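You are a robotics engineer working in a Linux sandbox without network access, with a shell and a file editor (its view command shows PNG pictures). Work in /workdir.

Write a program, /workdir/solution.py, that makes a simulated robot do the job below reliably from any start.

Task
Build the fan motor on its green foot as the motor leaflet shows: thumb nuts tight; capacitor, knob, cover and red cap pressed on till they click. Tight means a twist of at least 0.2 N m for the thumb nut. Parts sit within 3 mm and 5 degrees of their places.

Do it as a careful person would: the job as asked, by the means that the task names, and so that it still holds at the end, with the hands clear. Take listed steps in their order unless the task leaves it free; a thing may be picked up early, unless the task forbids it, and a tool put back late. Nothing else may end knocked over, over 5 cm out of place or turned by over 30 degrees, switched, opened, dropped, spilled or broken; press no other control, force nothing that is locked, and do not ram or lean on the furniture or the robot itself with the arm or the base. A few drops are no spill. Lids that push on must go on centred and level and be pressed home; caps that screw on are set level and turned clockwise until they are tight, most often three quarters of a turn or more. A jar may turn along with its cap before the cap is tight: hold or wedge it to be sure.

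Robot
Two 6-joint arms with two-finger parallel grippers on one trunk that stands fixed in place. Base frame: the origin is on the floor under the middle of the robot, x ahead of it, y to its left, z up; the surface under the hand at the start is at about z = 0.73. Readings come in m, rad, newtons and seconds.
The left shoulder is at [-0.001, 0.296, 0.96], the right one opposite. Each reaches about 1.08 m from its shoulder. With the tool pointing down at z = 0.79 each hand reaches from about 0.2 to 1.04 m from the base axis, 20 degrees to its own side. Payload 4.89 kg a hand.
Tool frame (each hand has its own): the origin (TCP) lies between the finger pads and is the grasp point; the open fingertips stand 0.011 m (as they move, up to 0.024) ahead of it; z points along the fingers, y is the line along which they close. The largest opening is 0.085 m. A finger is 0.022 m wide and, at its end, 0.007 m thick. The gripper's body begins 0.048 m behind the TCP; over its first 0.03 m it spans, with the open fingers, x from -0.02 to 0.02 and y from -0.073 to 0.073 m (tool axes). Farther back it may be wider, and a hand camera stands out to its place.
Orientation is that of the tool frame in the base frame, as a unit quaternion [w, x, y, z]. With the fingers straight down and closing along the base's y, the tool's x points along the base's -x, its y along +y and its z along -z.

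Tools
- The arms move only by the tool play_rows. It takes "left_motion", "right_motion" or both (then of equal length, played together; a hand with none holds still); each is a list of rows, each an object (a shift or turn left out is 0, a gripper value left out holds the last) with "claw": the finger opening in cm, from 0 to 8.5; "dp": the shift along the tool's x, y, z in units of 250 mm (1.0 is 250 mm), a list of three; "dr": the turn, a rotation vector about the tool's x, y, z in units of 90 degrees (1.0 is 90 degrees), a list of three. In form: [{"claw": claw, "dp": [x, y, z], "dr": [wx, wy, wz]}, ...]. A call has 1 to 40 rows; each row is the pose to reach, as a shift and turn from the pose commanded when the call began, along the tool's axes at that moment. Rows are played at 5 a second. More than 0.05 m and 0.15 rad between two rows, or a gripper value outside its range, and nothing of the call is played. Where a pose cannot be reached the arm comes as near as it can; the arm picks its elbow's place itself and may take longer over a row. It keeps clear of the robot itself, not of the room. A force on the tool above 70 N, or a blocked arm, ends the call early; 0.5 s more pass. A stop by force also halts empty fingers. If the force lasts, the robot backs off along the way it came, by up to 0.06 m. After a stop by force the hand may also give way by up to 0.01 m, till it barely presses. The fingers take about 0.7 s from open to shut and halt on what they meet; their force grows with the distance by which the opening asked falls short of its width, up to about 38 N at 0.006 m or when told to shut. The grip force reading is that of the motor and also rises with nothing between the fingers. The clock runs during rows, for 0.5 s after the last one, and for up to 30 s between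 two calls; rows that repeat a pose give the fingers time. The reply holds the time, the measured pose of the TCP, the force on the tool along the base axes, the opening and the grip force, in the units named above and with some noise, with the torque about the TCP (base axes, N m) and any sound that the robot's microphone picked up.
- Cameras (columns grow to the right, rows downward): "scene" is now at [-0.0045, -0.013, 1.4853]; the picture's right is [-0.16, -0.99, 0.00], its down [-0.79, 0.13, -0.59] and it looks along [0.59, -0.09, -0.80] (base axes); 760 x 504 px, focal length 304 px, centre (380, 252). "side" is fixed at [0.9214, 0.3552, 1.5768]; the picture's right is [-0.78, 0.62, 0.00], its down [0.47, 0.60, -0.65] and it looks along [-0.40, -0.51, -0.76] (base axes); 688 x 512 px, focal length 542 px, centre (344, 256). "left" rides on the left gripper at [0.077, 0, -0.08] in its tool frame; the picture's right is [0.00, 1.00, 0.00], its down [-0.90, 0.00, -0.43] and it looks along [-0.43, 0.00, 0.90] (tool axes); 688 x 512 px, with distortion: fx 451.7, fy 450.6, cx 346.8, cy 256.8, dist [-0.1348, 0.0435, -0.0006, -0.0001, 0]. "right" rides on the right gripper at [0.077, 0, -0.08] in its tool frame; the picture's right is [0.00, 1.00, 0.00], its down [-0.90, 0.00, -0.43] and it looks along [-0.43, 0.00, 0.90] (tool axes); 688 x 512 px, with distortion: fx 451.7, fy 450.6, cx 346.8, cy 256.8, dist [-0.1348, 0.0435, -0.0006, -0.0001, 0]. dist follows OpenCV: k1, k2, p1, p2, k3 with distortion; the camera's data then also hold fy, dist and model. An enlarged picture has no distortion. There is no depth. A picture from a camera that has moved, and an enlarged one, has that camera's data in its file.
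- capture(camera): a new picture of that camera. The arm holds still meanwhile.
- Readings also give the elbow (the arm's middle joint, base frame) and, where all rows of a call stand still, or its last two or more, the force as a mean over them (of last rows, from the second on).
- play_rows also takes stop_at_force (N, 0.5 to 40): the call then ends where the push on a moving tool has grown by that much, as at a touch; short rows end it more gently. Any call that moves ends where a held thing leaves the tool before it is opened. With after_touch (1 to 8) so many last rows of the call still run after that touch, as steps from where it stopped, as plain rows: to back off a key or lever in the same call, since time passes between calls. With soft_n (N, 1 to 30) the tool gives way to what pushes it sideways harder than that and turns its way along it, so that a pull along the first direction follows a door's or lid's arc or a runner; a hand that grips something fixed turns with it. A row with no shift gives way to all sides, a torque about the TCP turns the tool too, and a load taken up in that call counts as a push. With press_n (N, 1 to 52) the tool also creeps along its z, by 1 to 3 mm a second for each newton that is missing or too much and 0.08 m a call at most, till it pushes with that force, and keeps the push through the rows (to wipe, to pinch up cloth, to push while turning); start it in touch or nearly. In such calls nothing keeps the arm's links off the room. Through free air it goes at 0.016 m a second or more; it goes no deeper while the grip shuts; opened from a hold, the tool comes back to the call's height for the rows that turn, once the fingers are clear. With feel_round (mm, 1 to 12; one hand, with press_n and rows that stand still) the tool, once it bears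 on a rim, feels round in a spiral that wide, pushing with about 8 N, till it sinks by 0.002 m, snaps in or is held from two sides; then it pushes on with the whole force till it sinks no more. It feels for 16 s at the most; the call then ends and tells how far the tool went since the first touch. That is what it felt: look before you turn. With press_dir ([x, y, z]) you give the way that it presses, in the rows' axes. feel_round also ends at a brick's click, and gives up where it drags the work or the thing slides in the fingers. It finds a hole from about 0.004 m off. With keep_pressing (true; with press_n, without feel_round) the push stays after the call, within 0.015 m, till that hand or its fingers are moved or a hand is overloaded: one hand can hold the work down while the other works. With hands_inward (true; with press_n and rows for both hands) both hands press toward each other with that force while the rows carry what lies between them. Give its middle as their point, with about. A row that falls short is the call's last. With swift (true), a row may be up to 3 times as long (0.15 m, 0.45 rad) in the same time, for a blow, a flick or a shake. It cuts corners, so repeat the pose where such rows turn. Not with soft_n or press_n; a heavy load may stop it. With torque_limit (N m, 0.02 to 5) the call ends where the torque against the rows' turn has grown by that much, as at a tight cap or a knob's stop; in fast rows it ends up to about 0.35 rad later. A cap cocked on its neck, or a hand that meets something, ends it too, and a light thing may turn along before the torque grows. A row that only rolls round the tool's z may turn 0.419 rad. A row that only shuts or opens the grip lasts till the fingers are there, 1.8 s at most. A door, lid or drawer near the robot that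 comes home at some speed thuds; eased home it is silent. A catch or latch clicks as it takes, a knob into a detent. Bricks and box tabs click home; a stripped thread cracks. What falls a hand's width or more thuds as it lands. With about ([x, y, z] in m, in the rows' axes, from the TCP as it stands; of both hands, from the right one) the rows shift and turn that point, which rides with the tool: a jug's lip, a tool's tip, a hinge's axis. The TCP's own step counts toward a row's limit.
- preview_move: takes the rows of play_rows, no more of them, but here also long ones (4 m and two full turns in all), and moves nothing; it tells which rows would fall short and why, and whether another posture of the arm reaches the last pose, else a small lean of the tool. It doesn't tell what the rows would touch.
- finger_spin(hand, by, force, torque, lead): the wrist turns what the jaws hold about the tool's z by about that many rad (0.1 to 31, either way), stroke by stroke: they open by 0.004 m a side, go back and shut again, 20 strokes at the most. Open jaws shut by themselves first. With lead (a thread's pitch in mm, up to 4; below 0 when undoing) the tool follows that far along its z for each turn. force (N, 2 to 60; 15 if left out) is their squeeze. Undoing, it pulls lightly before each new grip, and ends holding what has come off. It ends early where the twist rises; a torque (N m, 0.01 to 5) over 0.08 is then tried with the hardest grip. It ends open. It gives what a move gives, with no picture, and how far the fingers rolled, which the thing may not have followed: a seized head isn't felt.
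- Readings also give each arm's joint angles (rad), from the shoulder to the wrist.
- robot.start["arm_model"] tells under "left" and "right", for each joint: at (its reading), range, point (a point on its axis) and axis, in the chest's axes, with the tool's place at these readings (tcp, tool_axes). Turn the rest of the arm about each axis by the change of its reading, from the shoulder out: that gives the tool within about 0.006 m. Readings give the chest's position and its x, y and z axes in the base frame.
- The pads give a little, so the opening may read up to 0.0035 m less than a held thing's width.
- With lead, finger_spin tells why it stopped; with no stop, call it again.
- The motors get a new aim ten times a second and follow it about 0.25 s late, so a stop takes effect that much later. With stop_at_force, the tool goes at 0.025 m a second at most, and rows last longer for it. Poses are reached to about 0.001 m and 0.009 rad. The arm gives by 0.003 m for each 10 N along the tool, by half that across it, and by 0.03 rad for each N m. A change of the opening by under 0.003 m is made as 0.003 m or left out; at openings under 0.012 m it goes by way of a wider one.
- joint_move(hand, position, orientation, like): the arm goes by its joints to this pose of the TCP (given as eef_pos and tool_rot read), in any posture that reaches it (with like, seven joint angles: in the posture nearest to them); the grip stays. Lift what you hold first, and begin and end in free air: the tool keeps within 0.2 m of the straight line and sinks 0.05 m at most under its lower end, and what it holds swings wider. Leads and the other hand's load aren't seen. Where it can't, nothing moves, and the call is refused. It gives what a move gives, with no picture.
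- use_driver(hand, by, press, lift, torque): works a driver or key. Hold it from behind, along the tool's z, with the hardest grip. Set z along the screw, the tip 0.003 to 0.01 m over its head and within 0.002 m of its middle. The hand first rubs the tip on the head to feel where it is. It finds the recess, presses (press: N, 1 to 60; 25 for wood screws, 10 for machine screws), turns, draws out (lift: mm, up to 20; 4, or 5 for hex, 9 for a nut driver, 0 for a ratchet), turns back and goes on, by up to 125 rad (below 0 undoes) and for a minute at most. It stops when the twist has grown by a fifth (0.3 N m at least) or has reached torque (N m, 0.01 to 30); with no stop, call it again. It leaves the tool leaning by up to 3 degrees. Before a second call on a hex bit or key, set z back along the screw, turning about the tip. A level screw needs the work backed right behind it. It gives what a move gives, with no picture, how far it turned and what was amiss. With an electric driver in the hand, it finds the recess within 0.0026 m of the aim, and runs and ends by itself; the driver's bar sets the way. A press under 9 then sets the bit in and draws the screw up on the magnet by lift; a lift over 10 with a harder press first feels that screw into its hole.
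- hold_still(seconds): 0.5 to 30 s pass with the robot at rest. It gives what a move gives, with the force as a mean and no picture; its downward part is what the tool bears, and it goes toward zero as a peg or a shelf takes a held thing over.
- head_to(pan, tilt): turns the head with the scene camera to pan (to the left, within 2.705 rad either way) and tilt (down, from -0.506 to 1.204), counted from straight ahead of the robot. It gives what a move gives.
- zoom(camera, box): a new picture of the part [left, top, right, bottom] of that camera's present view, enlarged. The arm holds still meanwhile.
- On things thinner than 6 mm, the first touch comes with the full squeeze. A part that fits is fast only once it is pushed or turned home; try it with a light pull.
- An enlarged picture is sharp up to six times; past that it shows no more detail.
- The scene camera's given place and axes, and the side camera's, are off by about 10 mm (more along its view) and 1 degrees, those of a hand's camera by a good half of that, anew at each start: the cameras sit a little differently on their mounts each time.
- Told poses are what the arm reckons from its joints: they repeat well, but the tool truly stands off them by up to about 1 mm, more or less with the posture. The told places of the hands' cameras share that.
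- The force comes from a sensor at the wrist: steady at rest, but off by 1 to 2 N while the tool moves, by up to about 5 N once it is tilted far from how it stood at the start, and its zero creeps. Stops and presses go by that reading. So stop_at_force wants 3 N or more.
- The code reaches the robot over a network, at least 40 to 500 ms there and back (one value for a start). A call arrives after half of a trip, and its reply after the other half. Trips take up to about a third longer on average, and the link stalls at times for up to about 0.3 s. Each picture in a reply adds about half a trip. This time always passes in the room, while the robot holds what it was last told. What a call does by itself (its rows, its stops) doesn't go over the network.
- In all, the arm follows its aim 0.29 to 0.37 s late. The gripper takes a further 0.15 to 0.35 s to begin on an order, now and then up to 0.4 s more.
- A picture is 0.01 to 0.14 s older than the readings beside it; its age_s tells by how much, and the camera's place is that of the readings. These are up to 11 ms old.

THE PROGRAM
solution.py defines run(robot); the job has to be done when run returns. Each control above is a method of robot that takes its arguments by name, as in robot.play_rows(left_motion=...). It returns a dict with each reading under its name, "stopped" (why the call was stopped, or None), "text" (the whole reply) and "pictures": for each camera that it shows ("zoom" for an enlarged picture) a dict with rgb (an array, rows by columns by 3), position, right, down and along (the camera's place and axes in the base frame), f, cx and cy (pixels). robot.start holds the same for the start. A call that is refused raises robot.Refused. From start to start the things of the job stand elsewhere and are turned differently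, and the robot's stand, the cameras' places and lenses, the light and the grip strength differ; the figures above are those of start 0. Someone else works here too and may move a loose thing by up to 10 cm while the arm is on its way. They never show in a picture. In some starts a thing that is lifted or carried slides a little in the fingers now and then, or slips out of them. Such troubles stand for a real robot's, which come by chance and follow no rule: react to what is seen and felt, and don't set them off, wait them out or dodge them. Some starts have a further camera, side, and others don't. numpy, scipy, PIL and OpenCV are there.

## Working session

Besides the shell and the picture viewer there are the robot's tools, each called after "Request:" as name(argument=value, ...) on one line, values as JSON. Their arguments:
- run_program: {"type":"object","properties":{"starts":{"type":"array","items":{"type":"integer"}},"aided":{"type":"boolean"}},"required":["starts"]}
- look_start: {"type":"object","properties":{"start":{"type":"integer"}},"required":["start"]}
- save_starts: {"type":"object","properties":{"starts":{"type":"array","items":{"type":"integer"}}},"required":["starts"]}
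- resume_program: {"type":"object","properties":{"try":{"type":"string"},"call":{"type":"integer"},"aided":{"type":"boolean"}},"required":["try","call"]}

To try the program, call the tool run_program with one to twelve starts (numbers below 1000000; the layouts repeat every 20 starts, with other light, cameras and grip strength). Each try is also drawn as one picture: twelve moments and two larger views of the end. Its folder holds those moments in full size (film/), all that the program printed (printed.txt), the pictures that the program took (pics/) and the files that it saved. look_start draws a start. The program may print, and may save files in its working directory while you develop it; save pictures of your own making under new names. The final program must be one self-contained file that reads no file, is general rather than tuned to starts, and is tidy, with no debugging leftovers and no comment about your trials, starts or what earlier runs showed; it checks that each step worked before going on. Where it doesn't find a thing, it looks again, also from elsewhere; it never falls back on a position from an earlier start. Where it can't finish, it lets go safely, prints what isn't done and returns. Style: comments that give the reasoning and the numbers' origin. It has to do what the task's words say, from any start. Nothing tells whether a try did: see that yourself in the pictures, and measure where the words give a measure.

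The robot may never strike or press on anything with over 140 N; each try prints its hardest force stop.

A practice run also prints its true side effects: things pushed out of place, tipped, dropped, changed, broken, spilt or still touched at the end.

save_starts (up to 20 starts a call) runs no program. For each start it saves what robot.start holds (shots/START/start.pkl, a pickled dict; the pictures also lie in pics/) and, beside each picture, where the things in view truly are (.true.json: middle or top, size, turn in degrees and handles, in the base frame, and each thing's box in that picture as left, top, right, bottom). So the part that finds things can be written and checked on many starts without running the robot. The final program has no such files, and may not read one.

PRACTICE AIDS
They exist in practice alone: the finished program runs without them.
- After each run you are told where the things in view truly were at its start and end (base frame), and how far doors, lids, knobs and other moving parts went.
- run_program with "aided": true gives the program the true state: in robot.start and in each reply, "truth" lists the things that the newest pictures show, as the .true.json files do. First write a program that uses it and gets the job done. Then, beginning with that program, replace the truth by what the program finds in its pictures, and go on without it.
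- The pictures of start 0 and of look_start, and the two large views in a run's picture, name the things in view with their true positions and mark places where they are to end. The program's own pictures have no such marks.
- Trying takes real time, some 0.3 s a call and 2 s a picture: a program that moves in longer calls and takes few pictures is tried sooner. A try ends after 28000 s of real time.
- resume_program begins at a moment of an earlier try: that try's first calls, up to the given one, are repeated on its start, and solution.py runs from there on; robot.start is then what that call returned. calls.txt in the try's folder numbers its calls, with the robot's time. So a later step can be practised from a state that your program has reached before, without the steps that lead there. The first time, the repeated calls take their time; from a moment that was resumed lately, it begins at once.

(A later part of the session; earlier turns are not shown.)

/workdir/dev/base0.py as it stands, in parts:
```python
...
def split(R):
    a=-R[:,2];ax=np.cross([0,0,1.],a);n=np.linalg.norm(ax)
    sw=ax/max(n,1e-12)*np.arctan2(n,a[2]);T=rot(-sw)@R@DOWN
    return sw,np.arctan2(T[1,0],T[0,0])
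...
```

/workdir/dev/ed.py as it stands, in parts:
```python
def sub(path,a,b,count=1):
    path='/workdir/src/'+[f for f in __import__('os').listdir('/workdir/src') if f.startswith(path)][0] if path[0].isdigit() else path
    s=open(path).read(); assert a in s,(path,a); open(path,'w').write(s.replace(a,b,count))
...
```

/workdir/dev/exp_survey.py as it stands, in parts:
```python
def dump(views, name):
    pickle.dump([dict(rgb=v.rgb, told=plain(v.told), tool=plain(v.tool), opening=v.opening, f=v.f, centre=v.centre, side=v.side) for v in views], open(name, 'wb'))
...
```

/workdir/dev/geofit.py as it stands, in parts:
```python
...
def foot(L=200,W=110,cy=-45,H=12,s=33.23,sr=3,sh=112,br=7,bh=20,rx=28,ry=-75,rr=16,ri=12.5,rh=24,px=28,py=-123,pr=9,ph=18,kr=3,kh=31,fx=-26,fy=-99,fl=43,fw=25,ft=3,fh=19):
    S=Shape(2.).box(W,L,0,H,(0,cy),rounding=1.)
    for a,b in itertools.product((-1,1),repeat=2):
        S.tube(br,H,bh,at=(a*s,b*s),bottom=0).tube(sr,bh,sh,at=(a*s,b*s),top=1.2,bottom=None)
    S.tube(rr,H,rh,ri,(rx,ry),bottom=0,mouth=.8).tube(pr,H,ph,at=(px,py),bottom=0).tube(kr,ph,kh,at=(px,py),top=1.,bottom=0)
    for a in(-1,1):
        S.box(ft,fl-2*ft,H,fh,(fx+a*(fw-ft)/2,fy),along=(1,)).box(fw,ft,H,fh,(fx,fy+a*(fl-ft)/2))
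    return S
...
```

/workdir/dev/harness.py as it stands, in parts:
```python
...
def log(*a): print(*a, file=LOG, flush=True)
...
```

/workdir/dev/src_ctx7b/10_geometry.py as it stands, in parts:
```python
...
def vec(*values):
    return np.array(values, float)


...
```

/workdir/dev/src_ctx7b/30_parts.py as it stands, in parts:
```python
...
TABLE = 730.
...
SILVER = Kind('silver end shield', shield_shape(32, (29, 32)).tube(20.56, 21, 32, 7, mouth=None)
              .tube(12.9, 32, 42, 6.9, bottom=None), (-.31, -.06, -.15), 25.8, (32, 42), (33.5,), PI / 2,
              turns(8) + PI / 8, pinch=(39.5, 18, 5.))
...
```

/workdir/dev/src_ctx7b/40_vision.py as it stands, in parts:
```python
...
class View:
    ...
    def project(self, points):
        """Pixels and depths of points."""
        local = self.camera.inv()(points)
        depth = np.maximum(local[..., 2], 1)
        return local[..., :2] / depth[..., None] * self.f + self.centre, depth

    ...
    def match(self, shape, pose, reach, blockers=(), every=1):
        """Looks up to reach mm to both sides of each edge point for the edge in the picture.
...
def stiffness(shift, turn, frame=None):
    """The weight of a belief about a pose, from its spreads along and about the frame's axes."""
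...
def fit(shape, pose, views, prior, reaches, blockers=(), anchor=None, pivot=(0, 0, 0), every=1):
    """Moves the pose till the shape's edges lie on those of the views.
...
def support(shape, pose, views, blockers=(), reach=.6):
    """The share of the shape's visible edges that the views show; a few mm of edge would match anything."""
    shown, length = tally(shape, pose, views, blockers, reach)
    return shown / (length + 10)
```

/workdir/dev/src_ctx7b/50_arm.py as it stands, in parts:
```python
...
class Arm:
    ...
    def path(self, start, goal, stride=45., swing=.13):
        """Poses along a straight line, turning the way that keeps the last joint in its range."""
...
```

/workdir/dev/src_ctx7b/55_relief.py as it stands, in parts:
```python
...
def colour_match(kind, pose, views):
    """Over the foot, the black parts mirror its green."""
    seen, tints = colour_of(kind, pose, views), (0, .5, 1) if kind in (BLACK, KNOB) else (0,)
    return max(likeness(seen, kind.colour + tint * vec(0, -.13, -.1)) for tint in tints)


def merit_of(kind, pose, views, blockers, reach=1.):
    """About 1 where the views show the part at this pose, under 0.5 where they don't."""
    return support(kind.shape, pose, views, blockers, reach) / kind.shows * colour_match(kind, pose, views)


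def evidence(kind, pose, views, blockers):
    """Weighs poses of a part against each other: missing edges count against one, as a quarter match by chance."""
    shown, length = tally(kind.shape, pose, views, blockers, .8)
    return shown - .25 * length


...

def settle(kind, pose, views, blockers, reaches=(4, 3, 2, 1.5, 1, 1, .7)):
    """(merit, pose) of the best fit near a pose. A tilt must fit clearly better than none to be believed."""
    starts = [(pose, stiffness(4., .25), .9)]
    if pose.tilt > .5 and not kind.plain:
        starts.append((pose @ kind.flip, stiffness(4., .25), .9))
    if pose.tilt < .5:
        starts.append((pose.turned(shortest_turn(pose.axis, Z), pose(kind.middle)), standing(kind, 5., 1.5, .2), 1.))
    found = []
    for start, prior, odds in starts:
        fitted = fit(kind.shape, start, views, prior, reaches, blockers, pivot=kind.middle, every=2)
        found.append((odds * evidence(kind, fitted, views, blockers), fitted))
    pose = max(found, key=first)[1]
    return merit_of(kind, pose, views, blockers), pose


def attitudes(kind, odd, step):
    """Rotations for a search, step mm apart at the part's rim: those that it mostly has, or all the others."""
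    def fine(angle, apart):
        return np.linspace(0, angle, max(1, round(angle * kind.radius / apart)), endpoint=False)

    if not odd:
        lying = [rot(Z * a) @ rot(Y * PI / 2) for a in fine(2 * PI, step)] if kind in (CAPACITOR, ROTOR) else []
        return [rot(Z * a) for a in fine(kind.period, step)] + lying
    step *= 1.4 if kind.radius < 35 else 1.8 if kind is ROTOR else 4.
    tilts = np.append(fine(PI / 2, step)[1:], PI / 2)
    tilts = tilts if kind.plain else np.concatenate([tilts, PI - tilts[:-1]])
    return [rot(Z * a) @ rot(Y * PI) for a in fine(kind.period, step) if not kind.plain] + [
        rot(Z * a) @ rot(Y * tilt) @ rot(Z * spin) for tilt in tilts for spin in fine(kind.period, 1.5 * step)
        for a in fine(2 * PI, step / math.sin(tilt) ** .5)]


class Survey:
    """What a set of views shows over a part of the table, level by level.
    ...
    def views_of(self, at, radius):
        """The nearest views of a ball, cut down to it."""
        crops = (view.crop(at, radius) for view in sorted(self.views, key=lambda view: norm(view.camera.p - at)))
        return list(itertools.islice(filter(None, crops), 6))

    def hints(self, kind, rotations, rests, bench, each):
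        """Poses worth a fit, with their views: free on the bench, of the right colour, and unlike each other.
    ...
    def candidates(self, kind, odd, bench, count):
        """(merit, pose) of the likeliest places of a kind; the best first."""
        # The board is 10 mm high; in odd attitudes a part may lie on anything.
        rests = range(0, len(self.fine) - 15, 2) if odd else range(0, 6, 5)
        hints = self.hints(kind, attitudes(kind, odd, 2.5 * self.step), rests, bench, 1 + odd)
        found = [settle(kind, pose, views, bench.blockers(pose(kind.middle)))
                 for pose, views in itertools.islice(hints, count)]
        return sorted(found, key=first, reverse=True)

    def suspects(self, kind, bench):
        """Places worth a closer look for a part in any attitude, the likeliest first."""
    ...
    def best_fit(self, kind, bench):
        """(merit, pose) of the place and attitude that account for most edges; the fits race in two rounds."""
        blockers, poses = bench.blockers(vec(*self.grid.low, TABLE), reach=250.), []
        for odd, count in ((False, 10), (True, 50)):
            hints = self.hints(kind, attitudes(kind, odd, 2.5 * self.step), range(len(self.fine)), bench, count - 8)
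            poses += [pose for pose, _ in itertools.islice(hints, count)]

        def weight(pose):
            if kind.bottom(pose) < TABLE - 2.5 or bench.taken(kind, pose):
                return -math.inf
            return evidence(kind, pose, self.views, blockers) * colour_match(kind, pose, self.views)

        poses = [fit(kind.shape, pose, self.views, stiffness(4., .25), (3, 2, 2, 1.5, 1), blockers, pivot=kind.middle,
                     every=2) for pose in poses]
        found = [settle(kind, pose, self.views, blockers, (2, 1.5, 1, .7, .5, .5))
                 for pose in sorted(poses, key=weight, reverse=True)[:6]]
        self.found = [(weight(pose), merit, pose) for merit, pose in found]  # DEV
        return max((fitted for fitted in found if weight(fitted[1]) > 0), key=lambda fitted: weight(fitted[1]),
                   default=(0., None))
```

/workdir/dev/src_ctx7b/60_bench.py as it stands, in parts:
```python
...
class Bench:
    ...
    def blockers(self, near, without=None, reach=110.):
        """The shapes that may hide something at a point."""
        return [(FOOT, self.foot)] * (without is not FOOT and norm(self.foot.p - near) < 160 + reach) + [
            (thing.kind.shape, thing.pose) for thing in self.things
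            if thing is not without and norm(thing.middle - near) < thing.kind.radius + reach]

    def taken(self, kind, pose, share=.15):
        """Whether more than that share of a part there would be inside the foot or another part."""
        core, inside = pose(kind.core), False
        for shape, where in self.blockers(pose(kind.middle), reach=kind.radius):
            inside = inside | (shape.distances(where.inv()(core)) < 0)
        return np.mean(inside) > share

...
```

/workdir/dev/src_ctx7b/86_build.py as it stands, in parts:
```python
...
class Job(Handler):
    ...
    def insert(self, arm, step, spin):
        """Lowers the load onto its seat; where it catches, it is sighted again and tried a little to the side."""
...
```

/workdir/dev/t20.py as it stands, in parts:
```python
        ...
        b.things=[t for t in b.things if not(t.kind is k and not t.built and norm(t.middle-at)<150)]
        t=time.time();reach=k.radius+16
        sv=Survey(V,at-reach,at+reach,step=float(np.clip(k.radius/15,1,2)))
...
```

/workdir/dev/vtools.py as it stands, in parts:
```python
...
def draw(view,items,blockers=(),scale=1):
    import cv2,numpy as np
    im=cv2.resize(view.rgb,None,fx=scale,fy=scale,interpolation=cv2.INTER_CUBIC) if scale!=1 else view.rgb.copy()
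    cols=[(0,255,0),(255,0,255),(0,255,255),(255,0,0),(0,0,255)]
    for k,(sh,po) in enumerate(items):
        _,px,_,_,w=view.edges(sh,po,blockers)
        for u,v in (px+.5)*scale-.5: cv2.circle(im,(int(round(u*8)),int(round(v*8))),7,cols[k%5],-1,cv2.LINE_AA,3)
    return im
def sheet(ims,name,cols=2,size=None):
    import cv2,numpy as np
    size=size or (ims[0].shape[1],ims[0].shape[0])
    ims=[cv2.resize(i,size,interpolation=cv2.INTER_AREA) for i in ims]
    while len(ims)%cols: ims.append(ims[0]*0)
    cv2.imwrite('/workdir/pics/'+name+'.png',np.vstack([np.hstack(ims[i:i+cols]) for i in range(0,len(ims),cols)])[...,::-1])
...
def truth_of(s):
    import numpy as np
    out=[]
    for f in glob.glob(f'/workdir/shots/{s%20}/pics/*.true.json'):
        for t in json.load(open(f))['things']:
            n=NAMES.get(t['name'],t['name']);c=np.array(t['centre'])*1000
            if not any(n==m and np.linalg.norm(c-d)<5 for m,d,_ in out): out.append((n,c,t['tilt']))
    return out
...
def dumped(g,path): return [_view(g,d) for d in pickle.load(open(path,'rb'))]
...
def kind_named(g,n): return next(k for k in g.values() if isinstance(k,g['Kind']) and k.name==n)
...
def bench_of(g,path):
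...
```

View /workdir/pics/t.png

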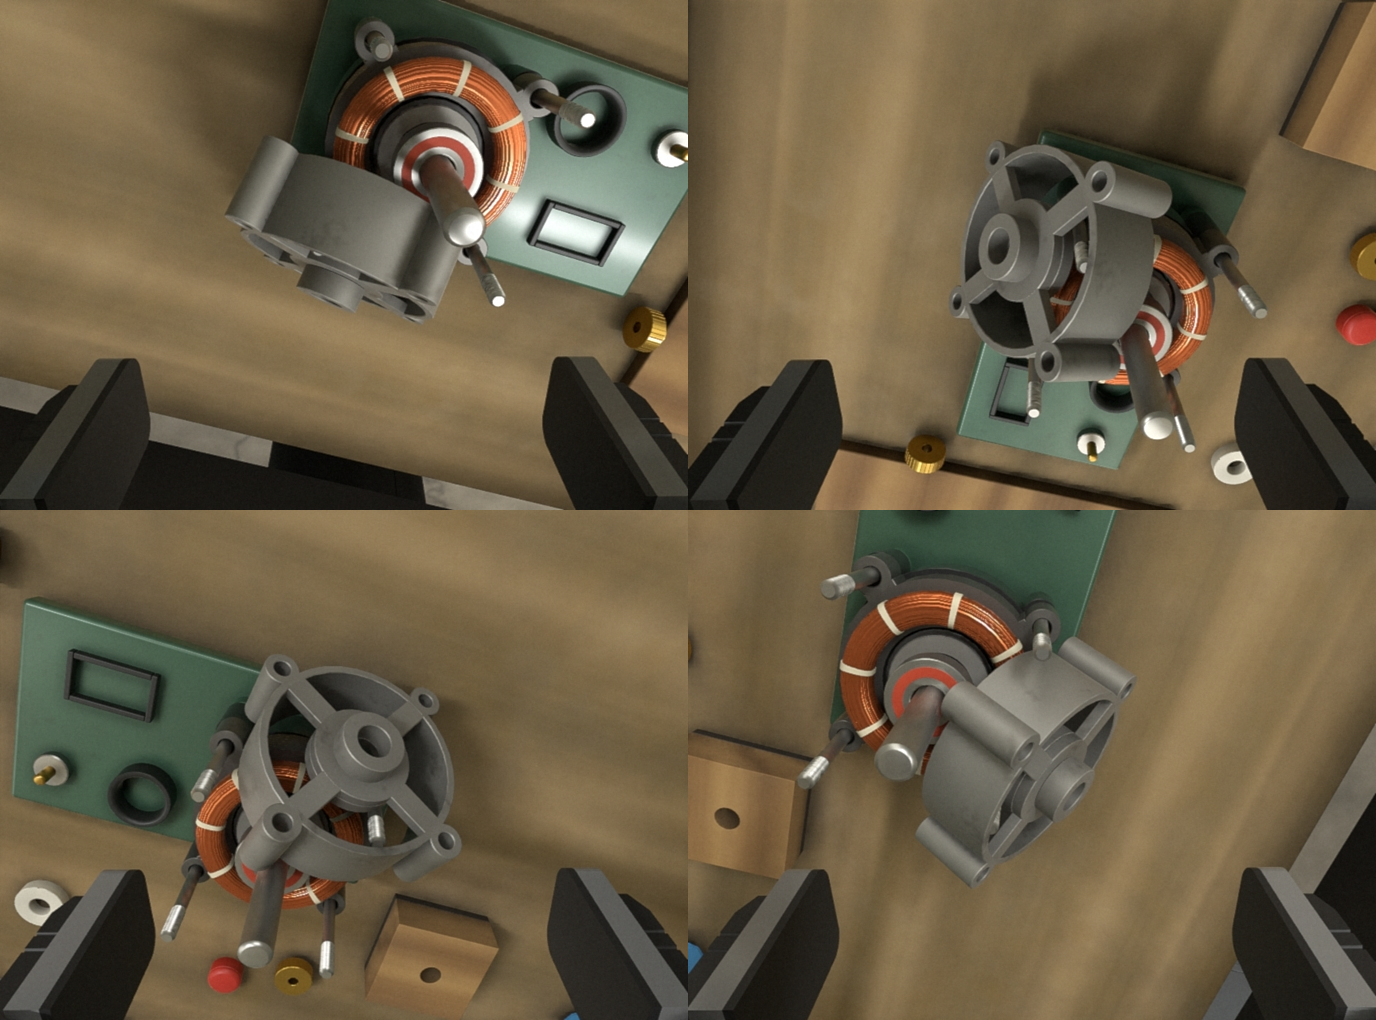

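```bash
cd /workdir && cat src/40_vision.py && grep -n "silver" runs/024_start21/printed.txt | head -3
```

```text
# ---------------------------------------------------------------------------------------------
# Pictures, and fitting shapes to them
# ---------------------------------------------------------------------------------------------

class View:
    """An undistorted picture, its camera's frame (right, down, along) and what stands in the way."""

    def __init__(self, rgb, camera, f, centre, blockers=(), arm=None):
        self.rgb, self.camera, self.f, self.centre = rgb, camera, f, np.array(centre, float)
        self.blockers, self.arm = list(blockers), arm
        self.size = vec(rgb.shape[1], rgb.shape[0])
        self._slopes, self._clear = {}, {}

    def crop(self, at, radius):
        """The part of the view round a ball, or None if the ball's middle is out of view."""
        pixel, depth = self.project(at)
        if depth < 30 or not self.inside(pixel):
            return None
        half = 1.3 * radius * self.f / depth + 8
        (left, top), (right, bottom) = np.maximum(pixel - half, 0).astype(int), (pixel + half).astype(int)
        part = View(self.rgb[top:bottom, left:right], self.camera, self.f, self.centre - (left, top),
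                    self.blockers, self.arm)
        part.clear = self.clear
        return part

    def project(self, points):
        """Pixels and depths of points."""
        local = self.camera.inv()(points)
        depth = np.maximum(local[..., 2], 1)
        return local[..., :2] / depth[..., None] * self.f + self.centre, depth

    def ray(self, pixel):
        return self.camera.R @ vec(*(np.asarray(pixel) - self.centre) / self.f, 1)

    def locate(self, pixel, z):
        ray = self.ray(pixel)
        return self.camera.p + ray * (z - self.camera.p[2]) / ray[2]

    def inside(self, pixels, margin=3):
        return np.all((pixels > margin) & (pixels < self.size - 1 - margin), -1)

    def free(self):
        """1 where the picture shows the room, 0 where it shows the fingers."""
        mask = np.ones(self.rgb.shape[:2], np.float32)
        corners = vec(*itertools.product((-1, 1), repeat=3))
        for shape, pose in self.blockers:
            for frame, half in shape.boxes:
                pixels = np.clip(self.project(pose(frame(corners * (half + 2))))[0], -9999, 9999)
                cv2.fillConvexPoly(mask, cv2.convexHull(pixels.astype(np.int32)), 0)
        return mask

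    def gradients(self, level):
        """Colour slopes, across and down, of the picture halved level times."""
        image = self.rgb.astype(np.float32)
        for _ in range(level):
            image = cv2.pyrDown(image)
        image = cv2.GaussianBlur(image, (0, 0), .8 if level == 0 else .5)
        return [cv2.Sobel(image, cv2.CV_32F, *d, scale=1 / 8) for d in ((1, 0), (0, 1))]

    def clear(self, level):
        """The slope of an edge that just stands clear of the picture's grain."""
        if level not in self._clear:
            gx, gy = (g[::3, ::3] for g in self.gradients(level))
            self._clear[level] = np.float32(1.5 + 2 * np.median(np.sqrt(np.sum(gx ** 2 + gy ** 2, 2))))
        return self._clear[level]

    def slopes(self, level):
        """In 256ths of the clear slope; whole numbers take half the memory."""
        if level not in self._slopes:
            self._slopes[level] = [np.int16(g * (256 / self.clear(level))) for g in self.gradients(level)]
        return self._slopes[level]

    def shed(self):
        self._slopes.clear()

    def edges(self, shape, pose, blockers=(), every=1):
        """The visible edge points of a shape: places, pixels, normals in the picture, depths, weights."""
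        eye = pose.inv()(self.camera.p)
        points, tangents, weights = shape.outline(eye, every)
        keep = ~shape.hides(points, eye, .3)
        points, tangents, weights = pose(points[keep]), tangents[keep] @ pose.R.T, weights[keep]
        pixels, depth = self.project(points)
        step = self.project(points + .1 * tangents)[0] - pixels
        # An edge that runs toward the camera shows only part of its length.
        weights = weights * np.minimum(np.linalg.norm(step, axis=1) * depth / self.f / .1, 1)
        keep = self.inside(pixels) & (depth > 20)
        for other, where in [*self.blockers, *blockers]:
            if where is not pose:
                back = where.inv()
                keep[keep] = ~other.hides(back(points[keep]), back(self.camera.p), -.2)
        normals = unit(step[:, ::-1] * [1, -1])
        return points[keep], pixels[keep], normals[keep], depth[keep], weights[keep]

    def response(self, level, pixels, normals):
        """At pixels (n, k, 2): the colour slope across edges, and how much it looks like such an edge."""
        at = (pixels / 2 ** level).astype(np.float32)
        gx, gy = (cv2.remap(g, at, None, cv2.INTER_LINEAR) / np.float32(256) for g in self.slopes(level))
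        nx, ny = normals.astype(np.float32).T[:, :, None, None]
        across = np.einsum('nkc,nkc->nk', *[gx * nx + gy * ny] * 2)
        total = np.einsum('nkc,nkc->nk', gx, gx) + np.einsum('nkc,nkc->nk', gy, gy) + 1e-6
        return np.sqrt(across), across / (across + 1) * (across / total) ** 4

    def match(self, shape, pose, reach, blockers=(), every=1):
        """Looks up to reach mm to both sides of each edge point for the edge in the picture.

        Gives the points, the directions in space in which they should move, how far, the
        weights of the points and the quality of what was found (0 to 1).
        """
        points, pixels, normals, depth, weights = self.edges(shape, pose, blockers, every)
        if len(points) < 4:
            return None
        span = max(reach * self.f / np.median(depth), 2.)
        level = int(np.clip(math.log2(span / 3.5), 0, 4))
        offsets = np.linspace(-1.15, 1.15, 21) * span
        slope, quality = self.response(level, pixels[:, None] + offsets[:, None] * normals[:, None], normals)
        peak = (slope[:, 1:-1] >= slope[:, :-2]) & (slope[:, 1:-1] > slope[:, 2:])
        merit = peak * (quality * slope ** .4 * np.exp(-1.5 * (offsets / span) ** 2))[:, 1:-1]
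        row, best = np.arange(len(points)), merit.argmax(1) + 1
        left, middle, right = slope[row, best - 1], slope[row, best], slope[row, best + 1]
        between = np.clip((left - right) / 2 / np.minimum(left - 2 * middle + right, -1e-6), -.5, .5)
        miss = (offsets[best] + between * (offsets[1] - offsets[0])) * depth / self.f
        slant = np.sum(normals * (pixels - self.centre), 1) / self.f
        directions = np.column_stack([normals, -slant]) @ self.camera.R.T
        return points, directions, miss, weights, quality[row, best] * peak[row, best - 1]


def stiffness(shift, turn, frame=None):
    """The weight of a belief about a pose, from its spreads along and about the frame's axes."""
    R = np.eye(3) if frame is None else frame
    weight = np.zeros((6, 6))
    for block, spread in ((slice(0, 3), shift), (slice(3, 6), turn)):
        weight[block, block] = R @ np.diag(np.ones(3) / np.square(spread)) @ R.T
    return weight


# Edges stand about 0.15 mm off the model (facets, light on roundings), alike over some 8 mm.
EDGE_WEIGHT = 1 / (8 * .15 ** 2)


def robust_solve(J, miss, weight, reach, prior, pull):
    """Least squares for J @ step = miss that ignores stray edges; prior ties step to pull."""
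    step = np.zeros(J.shape[1])
    for width in (1., .6, .4, .3):
        w = weight / (1 + ((miss - J @ step) / max(width * reach, .15)) ** 2) ** 2
        # A coarse stage knows less than a fine one.
        w = w * EDGE_WEIGHT / max(1., reach) ** 2
        step = np.linalg.solve((J.T * w) @ J + prior, (J.T * w) @ miss + prior @ pull)
    return step


def fit(shape, pose, views, prior, reaches, blockers=(), anchor=None, pivot=(0, 0, 0), every=1):
    """Moves the pose till the shape's edges lie on those of the views.

    prior (see stiffness) ties the shape's point pivot and its axes to the pose anchor.
    """
    anchor = anchor or pose
    for reach in reaches:
        found = [m for m in (v.match(shape, pose, reach, blockers, every) for v in views) if m]
        if not found:
            break
        points, directions, miss, weights, quality = (np.concatenate(c) for c in zip(*found))
        centre = pose(pivot)
        J = np.hstack([directions, np.cross(points - centre, directions)])
        pull = np.concatenate([anchor(pivot) - centre, rotvec(anchor.R @ pose.R.T)])
        step = robust_solve(J, miss, weights * quality, reach, prior, pull)
        pose = pose.turned(step[3:], centre).shifted(step[:3])
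    return pose


def tally(shape, pose, views, blockers, reach):
    """How many mm of the shape's edges the views show where the pose puts them, and how many they should."""
    shown, length = 0., 0.
    for view in views:
        found = view.match(shape, pose, reach, blockers)
        if found:
            _, _, miss, weights, quality = found
            tolerance = max(.7 * reach, 1.2 * norm(pose.p - view.camera.p) / view.f)
            shown += np.sum(weights * quality * np.exp(-(miss / tolerance) ** 2))
            length += np.sum(weights)
    return shown, length


def support(shape, pose, views, blockers=(), reach=.6):
    """The share of the shape's visible edges that the views show; a few mm of edge would match anything."""
    shown, length = tally(shape, pose, views, blockers, reach)
    return shown / (length + 10)
1:Setback: the silver end shield is not in the fingers.
2:Setback: no silver end shield was found.
3:Setback: no silver end shield was found.
```

```bash
cd /workdir && cat > dev/t36.py <<'E'
import sys;sys.path.insert(0,'dev')
from t20 import *
d='runs/024_start21';V=dumped(G,f'{d}/views/8_round.pkl');k=SILVER;at=vec(363.14,108.33,811.91)
b=bench_of(G,f'{d}/state_6.pkl');b.things=[t for t in b.things if t.kind is not k]
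reach=1.5*k.radius+9;t=time.time()
sv=Survey(V,at-reach,at+reach,step=2.)
print(k.radius,len(attitudes(k,True,5.)),time.time()-t)
bl=b.blockers(at,reach=250.)
H=[p for p,_ in itertools.islice(sv.hints(k,attitudes(k,True,5.),range(len(sv.fine)),b,42),50)]
print(time.time()-t)
for R in((3,2,2,1.5,1),(8,6,5,4,3,2,1.5,1)):
    out=[]
    for i,p in enumerate(H):
        q=fit(k.shape,p,V,stiffness(4.,.25),R,bl,pivot=k.middle,every=2)
        out.append((evidence(k,q,V,bl),i,p,q))
    print(R,time.time()-t)
    for e,i,p,q in sorted(out,key=first,reverse=True)[:6]: print(round(e),i,p(k.middle),round(math.degrees(p.tilt)),q(k.middle),round(math.degrees(q.tilt)),b.taken(k,q),round(merit_of(k,q,V,bl),2),round(colour_match(k,q,V),2))
q=max(out,key=first)[3]
sheet([draw(v,[(k.shape,q)],bl) for v in V],'t',2,(560,417))
pickle.dump((q.p,q.R),open('/tmp/q21.pkl','wb'))
E
python dev/t36.py
```

```text
57.98125726852091 407 0.27219676971435547
1.7011535167694092
(3, 2, 2, 1.5, 1) 7.542785882949829
-203 0 [363.2 106.4 812.3] 72 [363.7 108.  812.2] 70 False 0.31 0.99
-210 9 [367.2 106.4 810.9] 126 [369.3 107.5 808.1] 123 False 0.32 1.0
-212 2 [369.2 110.4 781.3] 108 [369.6 110.3 781.3] 107 True 0.26 1.0
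-261 4 [377.2  96.4 815.2] 108 [376.6  95.7 813.5] 108 True 0.23 1.0
-275 6 [389.2  94.4 815.2] 108 [388.6  95.2 815.5] 107 True 0.2 0.98
-275 3 [393.2 130.4 784.4] 90 [393.4 129.7 782.5] 91 True 0.18 0.95
(8, 6, 5, 4, 3, 2, 1.5, 1) 16.25320291519165
1012 0 [363.2 106.4 812.3] 72 [363.7 109.9 809.4] 58 False 0.82 1.0
1012 33 [363.2 112.4 805.7] 36 [363.7 109.9 809.4] 58 False 0.82 1.0
610 9 [367.2 106.4 810.9] 126 [372.  108.3 804. ] 122 True 0.71 1.0
176 5 [363.2 110.4 820.4] 72 [363.8 109.8 810.1] 61 False 0.5 0.99
-236 2 [369.2 110.4 781.3] 108 [369.9 112.  784.6] 107 True 0.25 1.0
-243 4 [377.2  96.4 815.2] 108 [378.  101.  811.1] 108 True 0.25 1.0
```

```bash
cd /workdir && W=200 dev/lg 24.27 "stock" 26 | cut -c1-200; grep -h "knob" runs/024_start27/printed.txt | sort | uniq -c; python - <<'E'
import sys;sys.path.insert(0,'dev')
from vtools import *
print([(n,c.round(0),t) for n,c,t in truth_of(27) if n in('knob','bearing','capacitor') or 'knob' in n])
E
W=200 dev/lg 24.7 2>/dev/null | head -1; ls -d runs/*_start7 runs/*_start27
```

```text
stock: missing ['bearing', 'knob'] 
    rotor 1.04 [626.5   56.96 742.4 ] lean [-0.  0.] yaw -0.0 
    fan 1.02 [702.03 176.86 730.  ] lean [-0.  0.] yaw 58.2 
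    stator 0.98 [345.79 225.88 730.  ] lean [-0.  0.] yaw 6.7 
    silver end shield 0.97 [459.04 181.83 730.  ] lean [-0.  0.] yaw 2.0 
    black end shield 0.95 [357.58  45.65 730.  ] lean [-0.  0.] yaw 51.4 
    cover 0.97 [ 338.19 -326.92  729.6 ] lean [-0.  0.] yaw 137.0 
    capacitor 0.97 [678.51 -59.99 742.55] lean [ 19.59 -87.84] yaw 12.6 
    terminal block 0.94 [316.91 -76.35 729.82] lean [-0.  0.] yaw 17.6 
    thumb nut 0.93 [ 330.24 -255.35  730.  ] lean [-0.  0.] yaw -0.0 
    thumb nut 0.92 [ 412.74 -151.78  730.  ] lean [-0.  0.] yaw -0.0 
    bearing 0.92 [ 344.44 -154.34  730.  ] lean [-0.  0.] yaw 0.0 
    sleeve 0.91 [ 698.45 -438.61  730.  ] lean [-0.  0.] yaw 0.0 
    collar 0.91 [ 470.16 -454.64  730.  ] lean [-0.  0.] yaw -0.0 
    red cap 0.89 [ 663.6  -173.16  730.  ] lean [-0.  0.] yaw -0.0 
    thumb nut 0.86 [ 456.85 -352.98  740.79] lean [-0.  0.] yaw 0.0 
    thumb nut 0.85 [ 505.99 -335.07  740.59] lean [-0.  0.] yaw 0.0
dump 2 round
examine bearing 4 [ 591.55 -189.06  744.88] [(525, 1.04, '[ 591.65 -188.64  744.4 ]', 39), (524, 1.03, '[ 591.65 -188.63  744.41]', 39), (521, 1.03, '[ 591.65 -188.64  744.41]', 39)]
dump 3 round
examine knob 4 [451.65 210.98 755.47] [(-4, 0.35, '[463.47 200.82 744.47]', 37), (-8, 0.3, '[435.5  197.27 753.31]', 108), (-9, 0.34, '[450.87 211.02 763.79]', 64)]
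dump 4 round
examine knob 4 [536.15 -85.5  755.68] [(67, 0.68, '[538.65 -83.77 753.81]', 5), (62, 0.71, '[537.36 -84.   757.25]', 27), (58, 0.67, '[538.25 -85.39 758.16]', 30)]
== state 0 after call 118 t=231.3 real 679 cpu 146 284 157
PLAN build black end shield left lean -0 width 40.9 cost 0.00 tip 3.0 crowd 0.00 0.00 doubt 0.0
    take [357.58  45.65 755.68] lean [-0.  0.] yaw -38.6 
      3 Setback: no way was found to take the knob.
      4 Setback: the knob was not as it had been seen.
      1 Stopped: the knob could not be built in. Not built in: knob, capacitor, terminal block, cover, collar, fan, red cap.
[('bearing', array([ 345., -154.,  735.]), 0), ('bearing', array([ 592., -188.,  744.]), 38), ('capacitor', array([653., -66., 742.]), 90)]
runs/016_start7
runs/017_start7
runs/019_start7
runs/020_start7
runs/021_start7
runs/022_start7
runs/024_start27
```

```bash
cd /workdir && W=200 dev/lg 22.7 "stock" 26 | grep -i "knob\|stock"; cat > dev/t37.py <<'E'
# suspects on a dumped survey: t37.py RUN.START dump state kind
import sys;sys.path.insert(0,'dev')
from t20 import *
run,n,state,name=sys.argv[1:5];d='runs/%03d_start%s'%(int(run.split('.')[0]),run.split('.')[1])
V=dumped(G,f'{d}/views/{n}_survey.pkl');k=kind_named(G,name)
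b=bench_of(G,f'{d}/state_{state}.pkl');b.things=[t for t in b.things if t.kind is not k or t.built]
t=time.time();sv=Survey(V,b.foot.p+(-300,-630,0),b.foot.p+(450,400,70),TABLE+300);print('survey',time.time()-t)
for m,P in sv.candidates(k,False,b,12)[:6]: print('even',round(m,2),P(k.middle),round(math.degrees(P.tilt)))
S=sv.suspects(k,b);print(time.time()-t)
for s,at in sv.found[:14]: print(round(s,2),at)
ims=[]
for at in S[:8]:
    for v in sv.views_of(at,k.radius+14)[:2]: ims.append(v.rgb)
sheet(ims,'t',8,(170,170))
E
python dev/t37.py 24.27 1 0 knob
```

```text
stock: missing ['bearing', 'knob'] 
examine knob 4 [ 722.47 -156.31  753.61] [(7, 0.28, '[ 726.45 -166.52  750.07]', 45), (7, 0.18, '[ 718.29 -156.73  757.25]', 96), (4, 0.18, '[ 720.38 -155.07  752.64]', 98)]
examine knob 4 [ 358.52 -390.27  740.66] [(161, 0.87, '[ 357.38 -389.76  741.43]', 86), (158, 0.87, '[ 357.35 -389.68  741.73]', 86), (153, 0.86, '[ 356.67 -389.46  742.43]', 82)]
survey 10.6260826587677
even 0.52 [537.6 -83.8 743.2] 0
even 0.42 [ 359.  -390.2  741.9] 11
even 0.4 [362.8  46.3 739.6] 0
even 0.36 [ 723.2 -258.   745.8] 19
even 0.26 [ 727.1 -159.7  746. ] 19
even 0.22 [ 723.8 -230.4  748.8] 10
23.805373430252075
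0.34 [451.7 211.  755.5]
0.33 [536.2 -85.5 755.7]
0.32 [ 737.3 -289.6  790.8]
0.31 [450.2 209.3 754.2]
0.31 [363.5  45.8 742.3]
0.31 [488.1 179.6 753. ]
0.29 [ 359.4 -390.   742.5]
0.29 [ 359.  -390.2  741.9]
0.27 [ 737.6 -261.9  792.6]
0.24 [ 728.4 -273.2  770.9]
0.23 [ 737.8 -318.2  789.9]
0.23 [381.8  66.4 745.7]
0.22 [ 723.2 -258.   745.8]
0.22 [461.3 228.2 750.9]
```

View /workdir/pics/t.png

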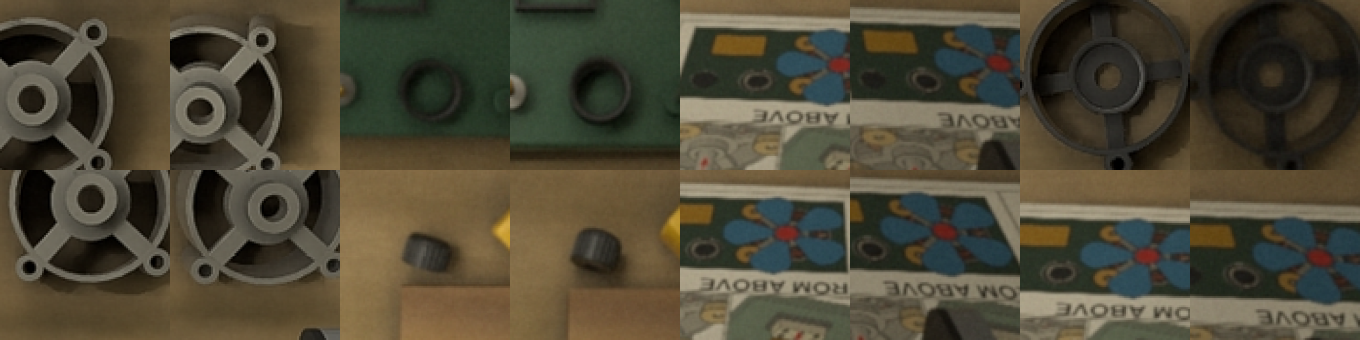

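```bash
cd /workdir && python - <<'E'
import re,glob,ast,collections
rows=collections.defaultdict(list)
for f in sorted(glob.glob('runs/02[1-4]_*/log.txt')):
    for l in open(f):
        m=re.match(r'examine ([a-z ]+) (\d) \[.*?\] (\[.*\])',l)
        if m:
            L=ast.literal_eval(m[3])
            if L and L[0][1]>.42: rows[m[1]].append((L[0][1],L[0][0],f[6:8]+'.'+f.split('start')[1].split('/')[0],L[0][3]))
for k,v in rows.items():
    v.sort();print(k,len(v),' '.join(f'{m:.2f}/{e}({r})' for m,e,r,t in v if m<.8)[:900],'| min ev of rest',min([e for m,e,r,t in v if m>=.8],default=None))
E
```

```text
thumb nut 31 0.43/11(24.21) 0.44/9(24.21) 0.45/14(24.21) 0.47/23(24.21) 0.47/24(24.21) 0.47/24(24.21) 0.50/28(21.1) 0.56/20(24.21) 0.61/21(24.21) | min ev of rest 150
bearing 36 0.71/223(24.28) 0.73/231(24.28) 0.76/253(24.28) 0.76/297(24.28) 0.77/210(24.28) | min ev of rest 343
terminal block 9 0.66/141(24.28) | min ev of rest 285
rotor 27 0.55/93(23.32) 0.58/103(23.31) 0.62/143(23.31) 0.63/158(23.31) 0.68/229(23.31) 0.69/214(23.32) 0.69/234(23.31) 0.71/223(23.31) 0.72/245(23.32) 0.72/246(23.32) 0.73/255(23.32) 0.74/253(23.31) 0.74/269(23.32) 0.75/225(24.51) 0.75/251(23.31) 0.76/264(23.31) 0.78/253(24.51) 0.78/307(22.8) 0.79/315(21.8) | min ev of rest 218
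stator 5  | min ev of rest 516
capacitor 41  | min ev of rest 315
silver end shield 6 0.77/1022(21.6) | min ev of rest 1436
cover 21 0.67/178(23.37) 0.79/223(21.6) | min ev of rest 249
knob 25 0.59/45(24.27) 0.64/47(24.27) 0.64/47(24.27) 0.64/49(24.27) 0.64/49(24.27) 0.65/49(24.27) 0.65/52(24.27) 0.68/67(24.27) | min ev of rest 134
sleeve 12  | min ev of rest 139
fan 2  | min ev of rest 716
collar 5  | min ev of rest 306
red cap 5  | min ev of rest 130
black end shield 1  | min ev of rest 1156
```

```bash
cd /workdir && cp -r src dev/src_ctx8a && cat dev/ed.py && cat > /tmp/e1.py <<'E'
import sys;sys.path.insert(0,'dev')
from ed import *
sub('40',"self._slopes, self._clear = {}, {}","self._slopes, self._clear, self._known = {}, {}, {}")
sub('40','''    def response(self, level''','''    def unexplained(self, points, things):
        """Which points lie over 1.2 mm beside all edges that these things have in the picture."""
        key = tuple(things)
        if key not in self._known:
            edges = [self.edges(shape, pose, things)[1] for shape, pose in things]
            self._known = {key: cKDTree(np.vstack([np.zeros((0, 2)), *edges]))}
        pixels, depth = self.project(points)
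        return self._known[key].query(pixels)[0] > 1.2 * self.f / depth

    def response(self, level''')
sub('40','''def tally(shape, pose, views, blockers, reach):
    """How many mm of the shape's edges the views show where the pose puts them, and how many they should."""''',
'''def tally(shape, pose, views, blockers, reach, novel=False):
    """How many mm of the shape's edges the views show where the pose puts them, and how many they should.

    novel leaves out the edges that the blockers would account for as well.
    """''')
sub('40','''            _, _, miss, weights, quality = found
''','''            points, _, miss, weights, quality = found
            weights = weights * view.unexplained(points, blockers) if novel else weights
''')
sub('40','''def support(shape, pose, views, blockers=(), reach=.6):''','''def support(shape, pose, views, blockers=(), reach=.6, novel=False):''')
sub('40','''tally(shape, pose, views, blockers, reach)
    return''','''tally(shape, pose, views, blockers, reach, novel)
    return''')
sub('55','''support(kind.shape, pose, views, blockers, reach) / kind.shows''','''support(kind.shape, pose, views, blockers, reach, True) / kind.shows''')
sub('55','''tally(kind.shape, pose, views, blockers, .8)''','''tally(kind.shape, pose, views, blockers, .8, True)''')
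sub('55','''def attitudes(kind, odd, step):''','''def first_reaches(kind):
    """The search's attitudes lie farther apart at a large part's rim, so its fit must begin coarser."""
    return (8, 6, 5) * (kind.radius > 35)


def attitudes(kind, odd, step):''')
sub('55','''        found = [settle(kind, pose, views, bench.blockers(pose(kind.middle)))
''','''        reaches = first_reaches(kind) * odd + (4, 3, 2, 1.5, 1, 1, .7)
        found = [settle(kind, pose, views, bench.blockers(pose(kind.middle)), reaches)
''')
sub('55','def settle(kind, pose, views, blockers, reaches=(4, 3, 2, 1.5, 1, 1, .7)):','def settle(kind, pose, views, blockers, reaches):')
sub('55','''        poses = [fit(kind.shape, pose, self.views, stiffness(4., .25), (3, 2, 2, 1.5, 1), blockers, pivot=kind.middle,
                     every=2) for pose in poses]
''','''        prior, reaches = stiffness(4., .25), first_reaches(kind) + (3, 2, 2, 1.5, 1)
        poses = [fit(kind.shape, pose, self.views, prior, reaches, blockers, pivot=kind.middle, every=2)
                 for pose in poses]
''')
E
python /tmp/e1.py && sed -i 's/reach=k.radius+16/reach=1.5*k.radius+9/' dev/t20.py && sed -n 1,60p src/20_shape.py && (python dev/t20.py 24.27:2,3,4 24.21:8,63,64,62 & python dev/t37.py 24.27 1 0 knob; wait)
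```

```text
def sub(path,a,b,count=1):
    path='/workdir/src/'+[f for f in __import__('os').listdir('/workdir/src') if f.startswith(path)][0] if path[0].isdigit() else path
    s=open(path).read(); assert a in s,(path,a); open(path,'w').write(s.replace(a,b,count))
def between(path,a,b,new):
    path='/workdir/src/'+[f for f in __import__('os').listdir('/workdir/src') if f.startswith(path)][0] if path[0].isdigit() else path
    s=open(path).read(); i=s.index(a); j=s.index(b,i+1) if b else len(s); open(path,'w').write(s[:i]+new+s[j:])


# ---------------------------------------------------------------------------------------------
# Shapes: what edges a thing shows to a camera, and what it hides
# ---------------------------------------------------------------------------------------------

class Shape:
    """A thing made of upright tubes and boxes, with points along its edges.

    An edge point is [centre of the edge's rounding, tangent, the normals of the two faces that
    meet there, radius of the rounding, length of edge that it stands for]. A wall point is
    [point on a tube's axis, radius, length]; where its outline lies depends on the view.
    """

    def __init__(self, spacing=1.5):
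        self.spacing = spacing
        self.edges, self.walls = np.zeros((0, 14)), np.zeros((0, 5))
        self.tubes, self.boxes = np.zeros((0, 6)), []

    def _edge(self, centre, tangent, face1, face2, rounding, length):
        columns = np.broadcast_arrays(centre, tangent, face1, face2)
        tail = np.tile([rounding, length], (len(centre), 1))
        self.edges = np.vstack([self.edges, np.hstack(columns + (tail,))])

    def circle(self, r, z, at=(0, 0), out=0, up=1, rounding=0., trust=1.):
        """A rim whose faces look outward/inward and up/down; with one of them 0, a painted line."""
        n = max(12, round(2 * PI * r / self.spacing))
        a = (np.arange(n) + .5) * 2 * PI / n
        radial = np.stack([np.cos(a), np.sin(a), 0 * a], 1)
        centre = vec(*at, z - up * rounding) + radial * (r - out * rounding)
        self._edge(centre, np.cross(Z, radial), radial * out if out else Z * up,
                   Z * up if up else radial * out, rounding, trust * 2 * PI * r / n)
        return self

    def line(self, a, b, face1, face2, rounding=0., trust=1.):
        n = max(2, round(norm(b - a) / self.spacing))
        centre = a + np.outer((np.arange(n) + .5) / n, b - a)
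        self._edge(centre, unit(b - a), face1, face2, rounding, trust * norm(b - a) / n)
        return self

    def tube(self, r, z0, z1, bore=0., at=(0, 0), top=.4, bottom=.4, mouth=.4, trust=1.):
        """top, bottom and mouth are the roundings of its rims; None where it has no rim there."""
        # As a solid, a well rounded tube is three steps that lie within the rounding.
        high, low = (size if size and size > 1 else 0 for size in (top, bottom))
        for inset, cut in ((0, 1), (.3, .3), (1, 0)) if high or low else ((0, 0),):
            inset *= max(high, low)
            hole = bore + inset if bore and (mouth or 0) > 1 else bore
            self.tubes = np.vstack([self.tubes, [*at, hole, r - inset, z0 + cut * low, z1 - cut * high]])
        for z, up, rounding in ((z1, 1, top), (z0, -1, bottom)):
            if rounding is not None:
                self.circle(r, z, at, 1, up, rounding, trust)
                if bore and mouth is not None:
                    self.circle(bore, z, at, -1, up, mouth, trust)
        z0, z1 = z0 + (bottom or 0), z1 - (top or 0)
        if z1 - z0 > 1:
            n = max(1, round((z1 - z0) / self.spacing))
            rows = [[*at, z0 + (i + .5) * (z1 - z0) / n, r, trust * (z1 - z0) / n] for i in range(n)]
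            self.walls = np.vstack([self.walls, rows])
        return self

24.27 2 bearing 1.04 [ 591.7 -188.6  744.4] 39 low 0.6 5s 525/1.04/39 522/1.03/39 521/1.02/39 520/1.03/38 58/0.44/4 57/0.43/19
24.27 3 knob [451.9 210.4 754.1] none
24.27 4 knob 0.65 [537.3 -83.8 757.6] 32 low 14.8 5s 21/0.65/32 14/0.56/27 9/0.52/36 7/0.50/30 7/0.49/34 3/0.40/136
survey 10.367786645889282
even 0.42 [ 359.  -390.2  741.9] 11
even 0.36 [ 723.2 -258.   745.8] 19
even 0.36 [537.5 -83.9 743.3] 5
even 0.3 [360.5  47.4 738.9] 38
even 0.26 [ 727.1 -159.7  746. ] 19
even 0.22 [ 723.8 -230.4  748.8] 10
27.075940132141113
0.32 [ 737.3 -289.6  790.8]
0.3 [536.2 -85.5 755.7]
0.29 [ 359.4 -390.   742.5]
0.29 [ 359.  -390.2  741.9]
0.27 [ 737.6 -261.9  792.6]
0.24 [ 728.4 -273.2  770.9]
0.23 [ 737.8 -318.2  789.9]
0.22 [ 723.2 -258.   745.8]
0.2 [ 713.9 -346.5  739.2]
0.2 [727.4  15.3 750.1]
0.2 [ 728.6 -112.   752.8]
0.19 [ 702.  -307.7  752.8]
0.18 [ 559.2 -481.3  792. ]
0.18 [ 704.1 -275.6  737.6]
24.21 8 silver end shield 0.81 [363.7 109.9 809.4] 58 low 26.3 18s 801/0.81/58 801/0.81/58 335/0.58/58 -201/0.16/86 -201/0.18/109 -220/0.15/108
24.21 62 thumb nut 0.43 [ 616.3 -140.6  762.7] 91 low 20.3 6s 11/0.43/91 9/0.20/88 6/0.41/80 -6/0.04/68 -12/0.21/92 -27/0.15/103
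24.21 63 thumb nut [ 401.4 -263.3  744.2] none
24.21 64 knob 0.85 [ 479.4 -348.3  737.8] 0 low 0.3 4s 180/0.85/0 177/0.86/1 175/0.85/0 174/0.85/0 173/0.85/0 171/0.84/0
```

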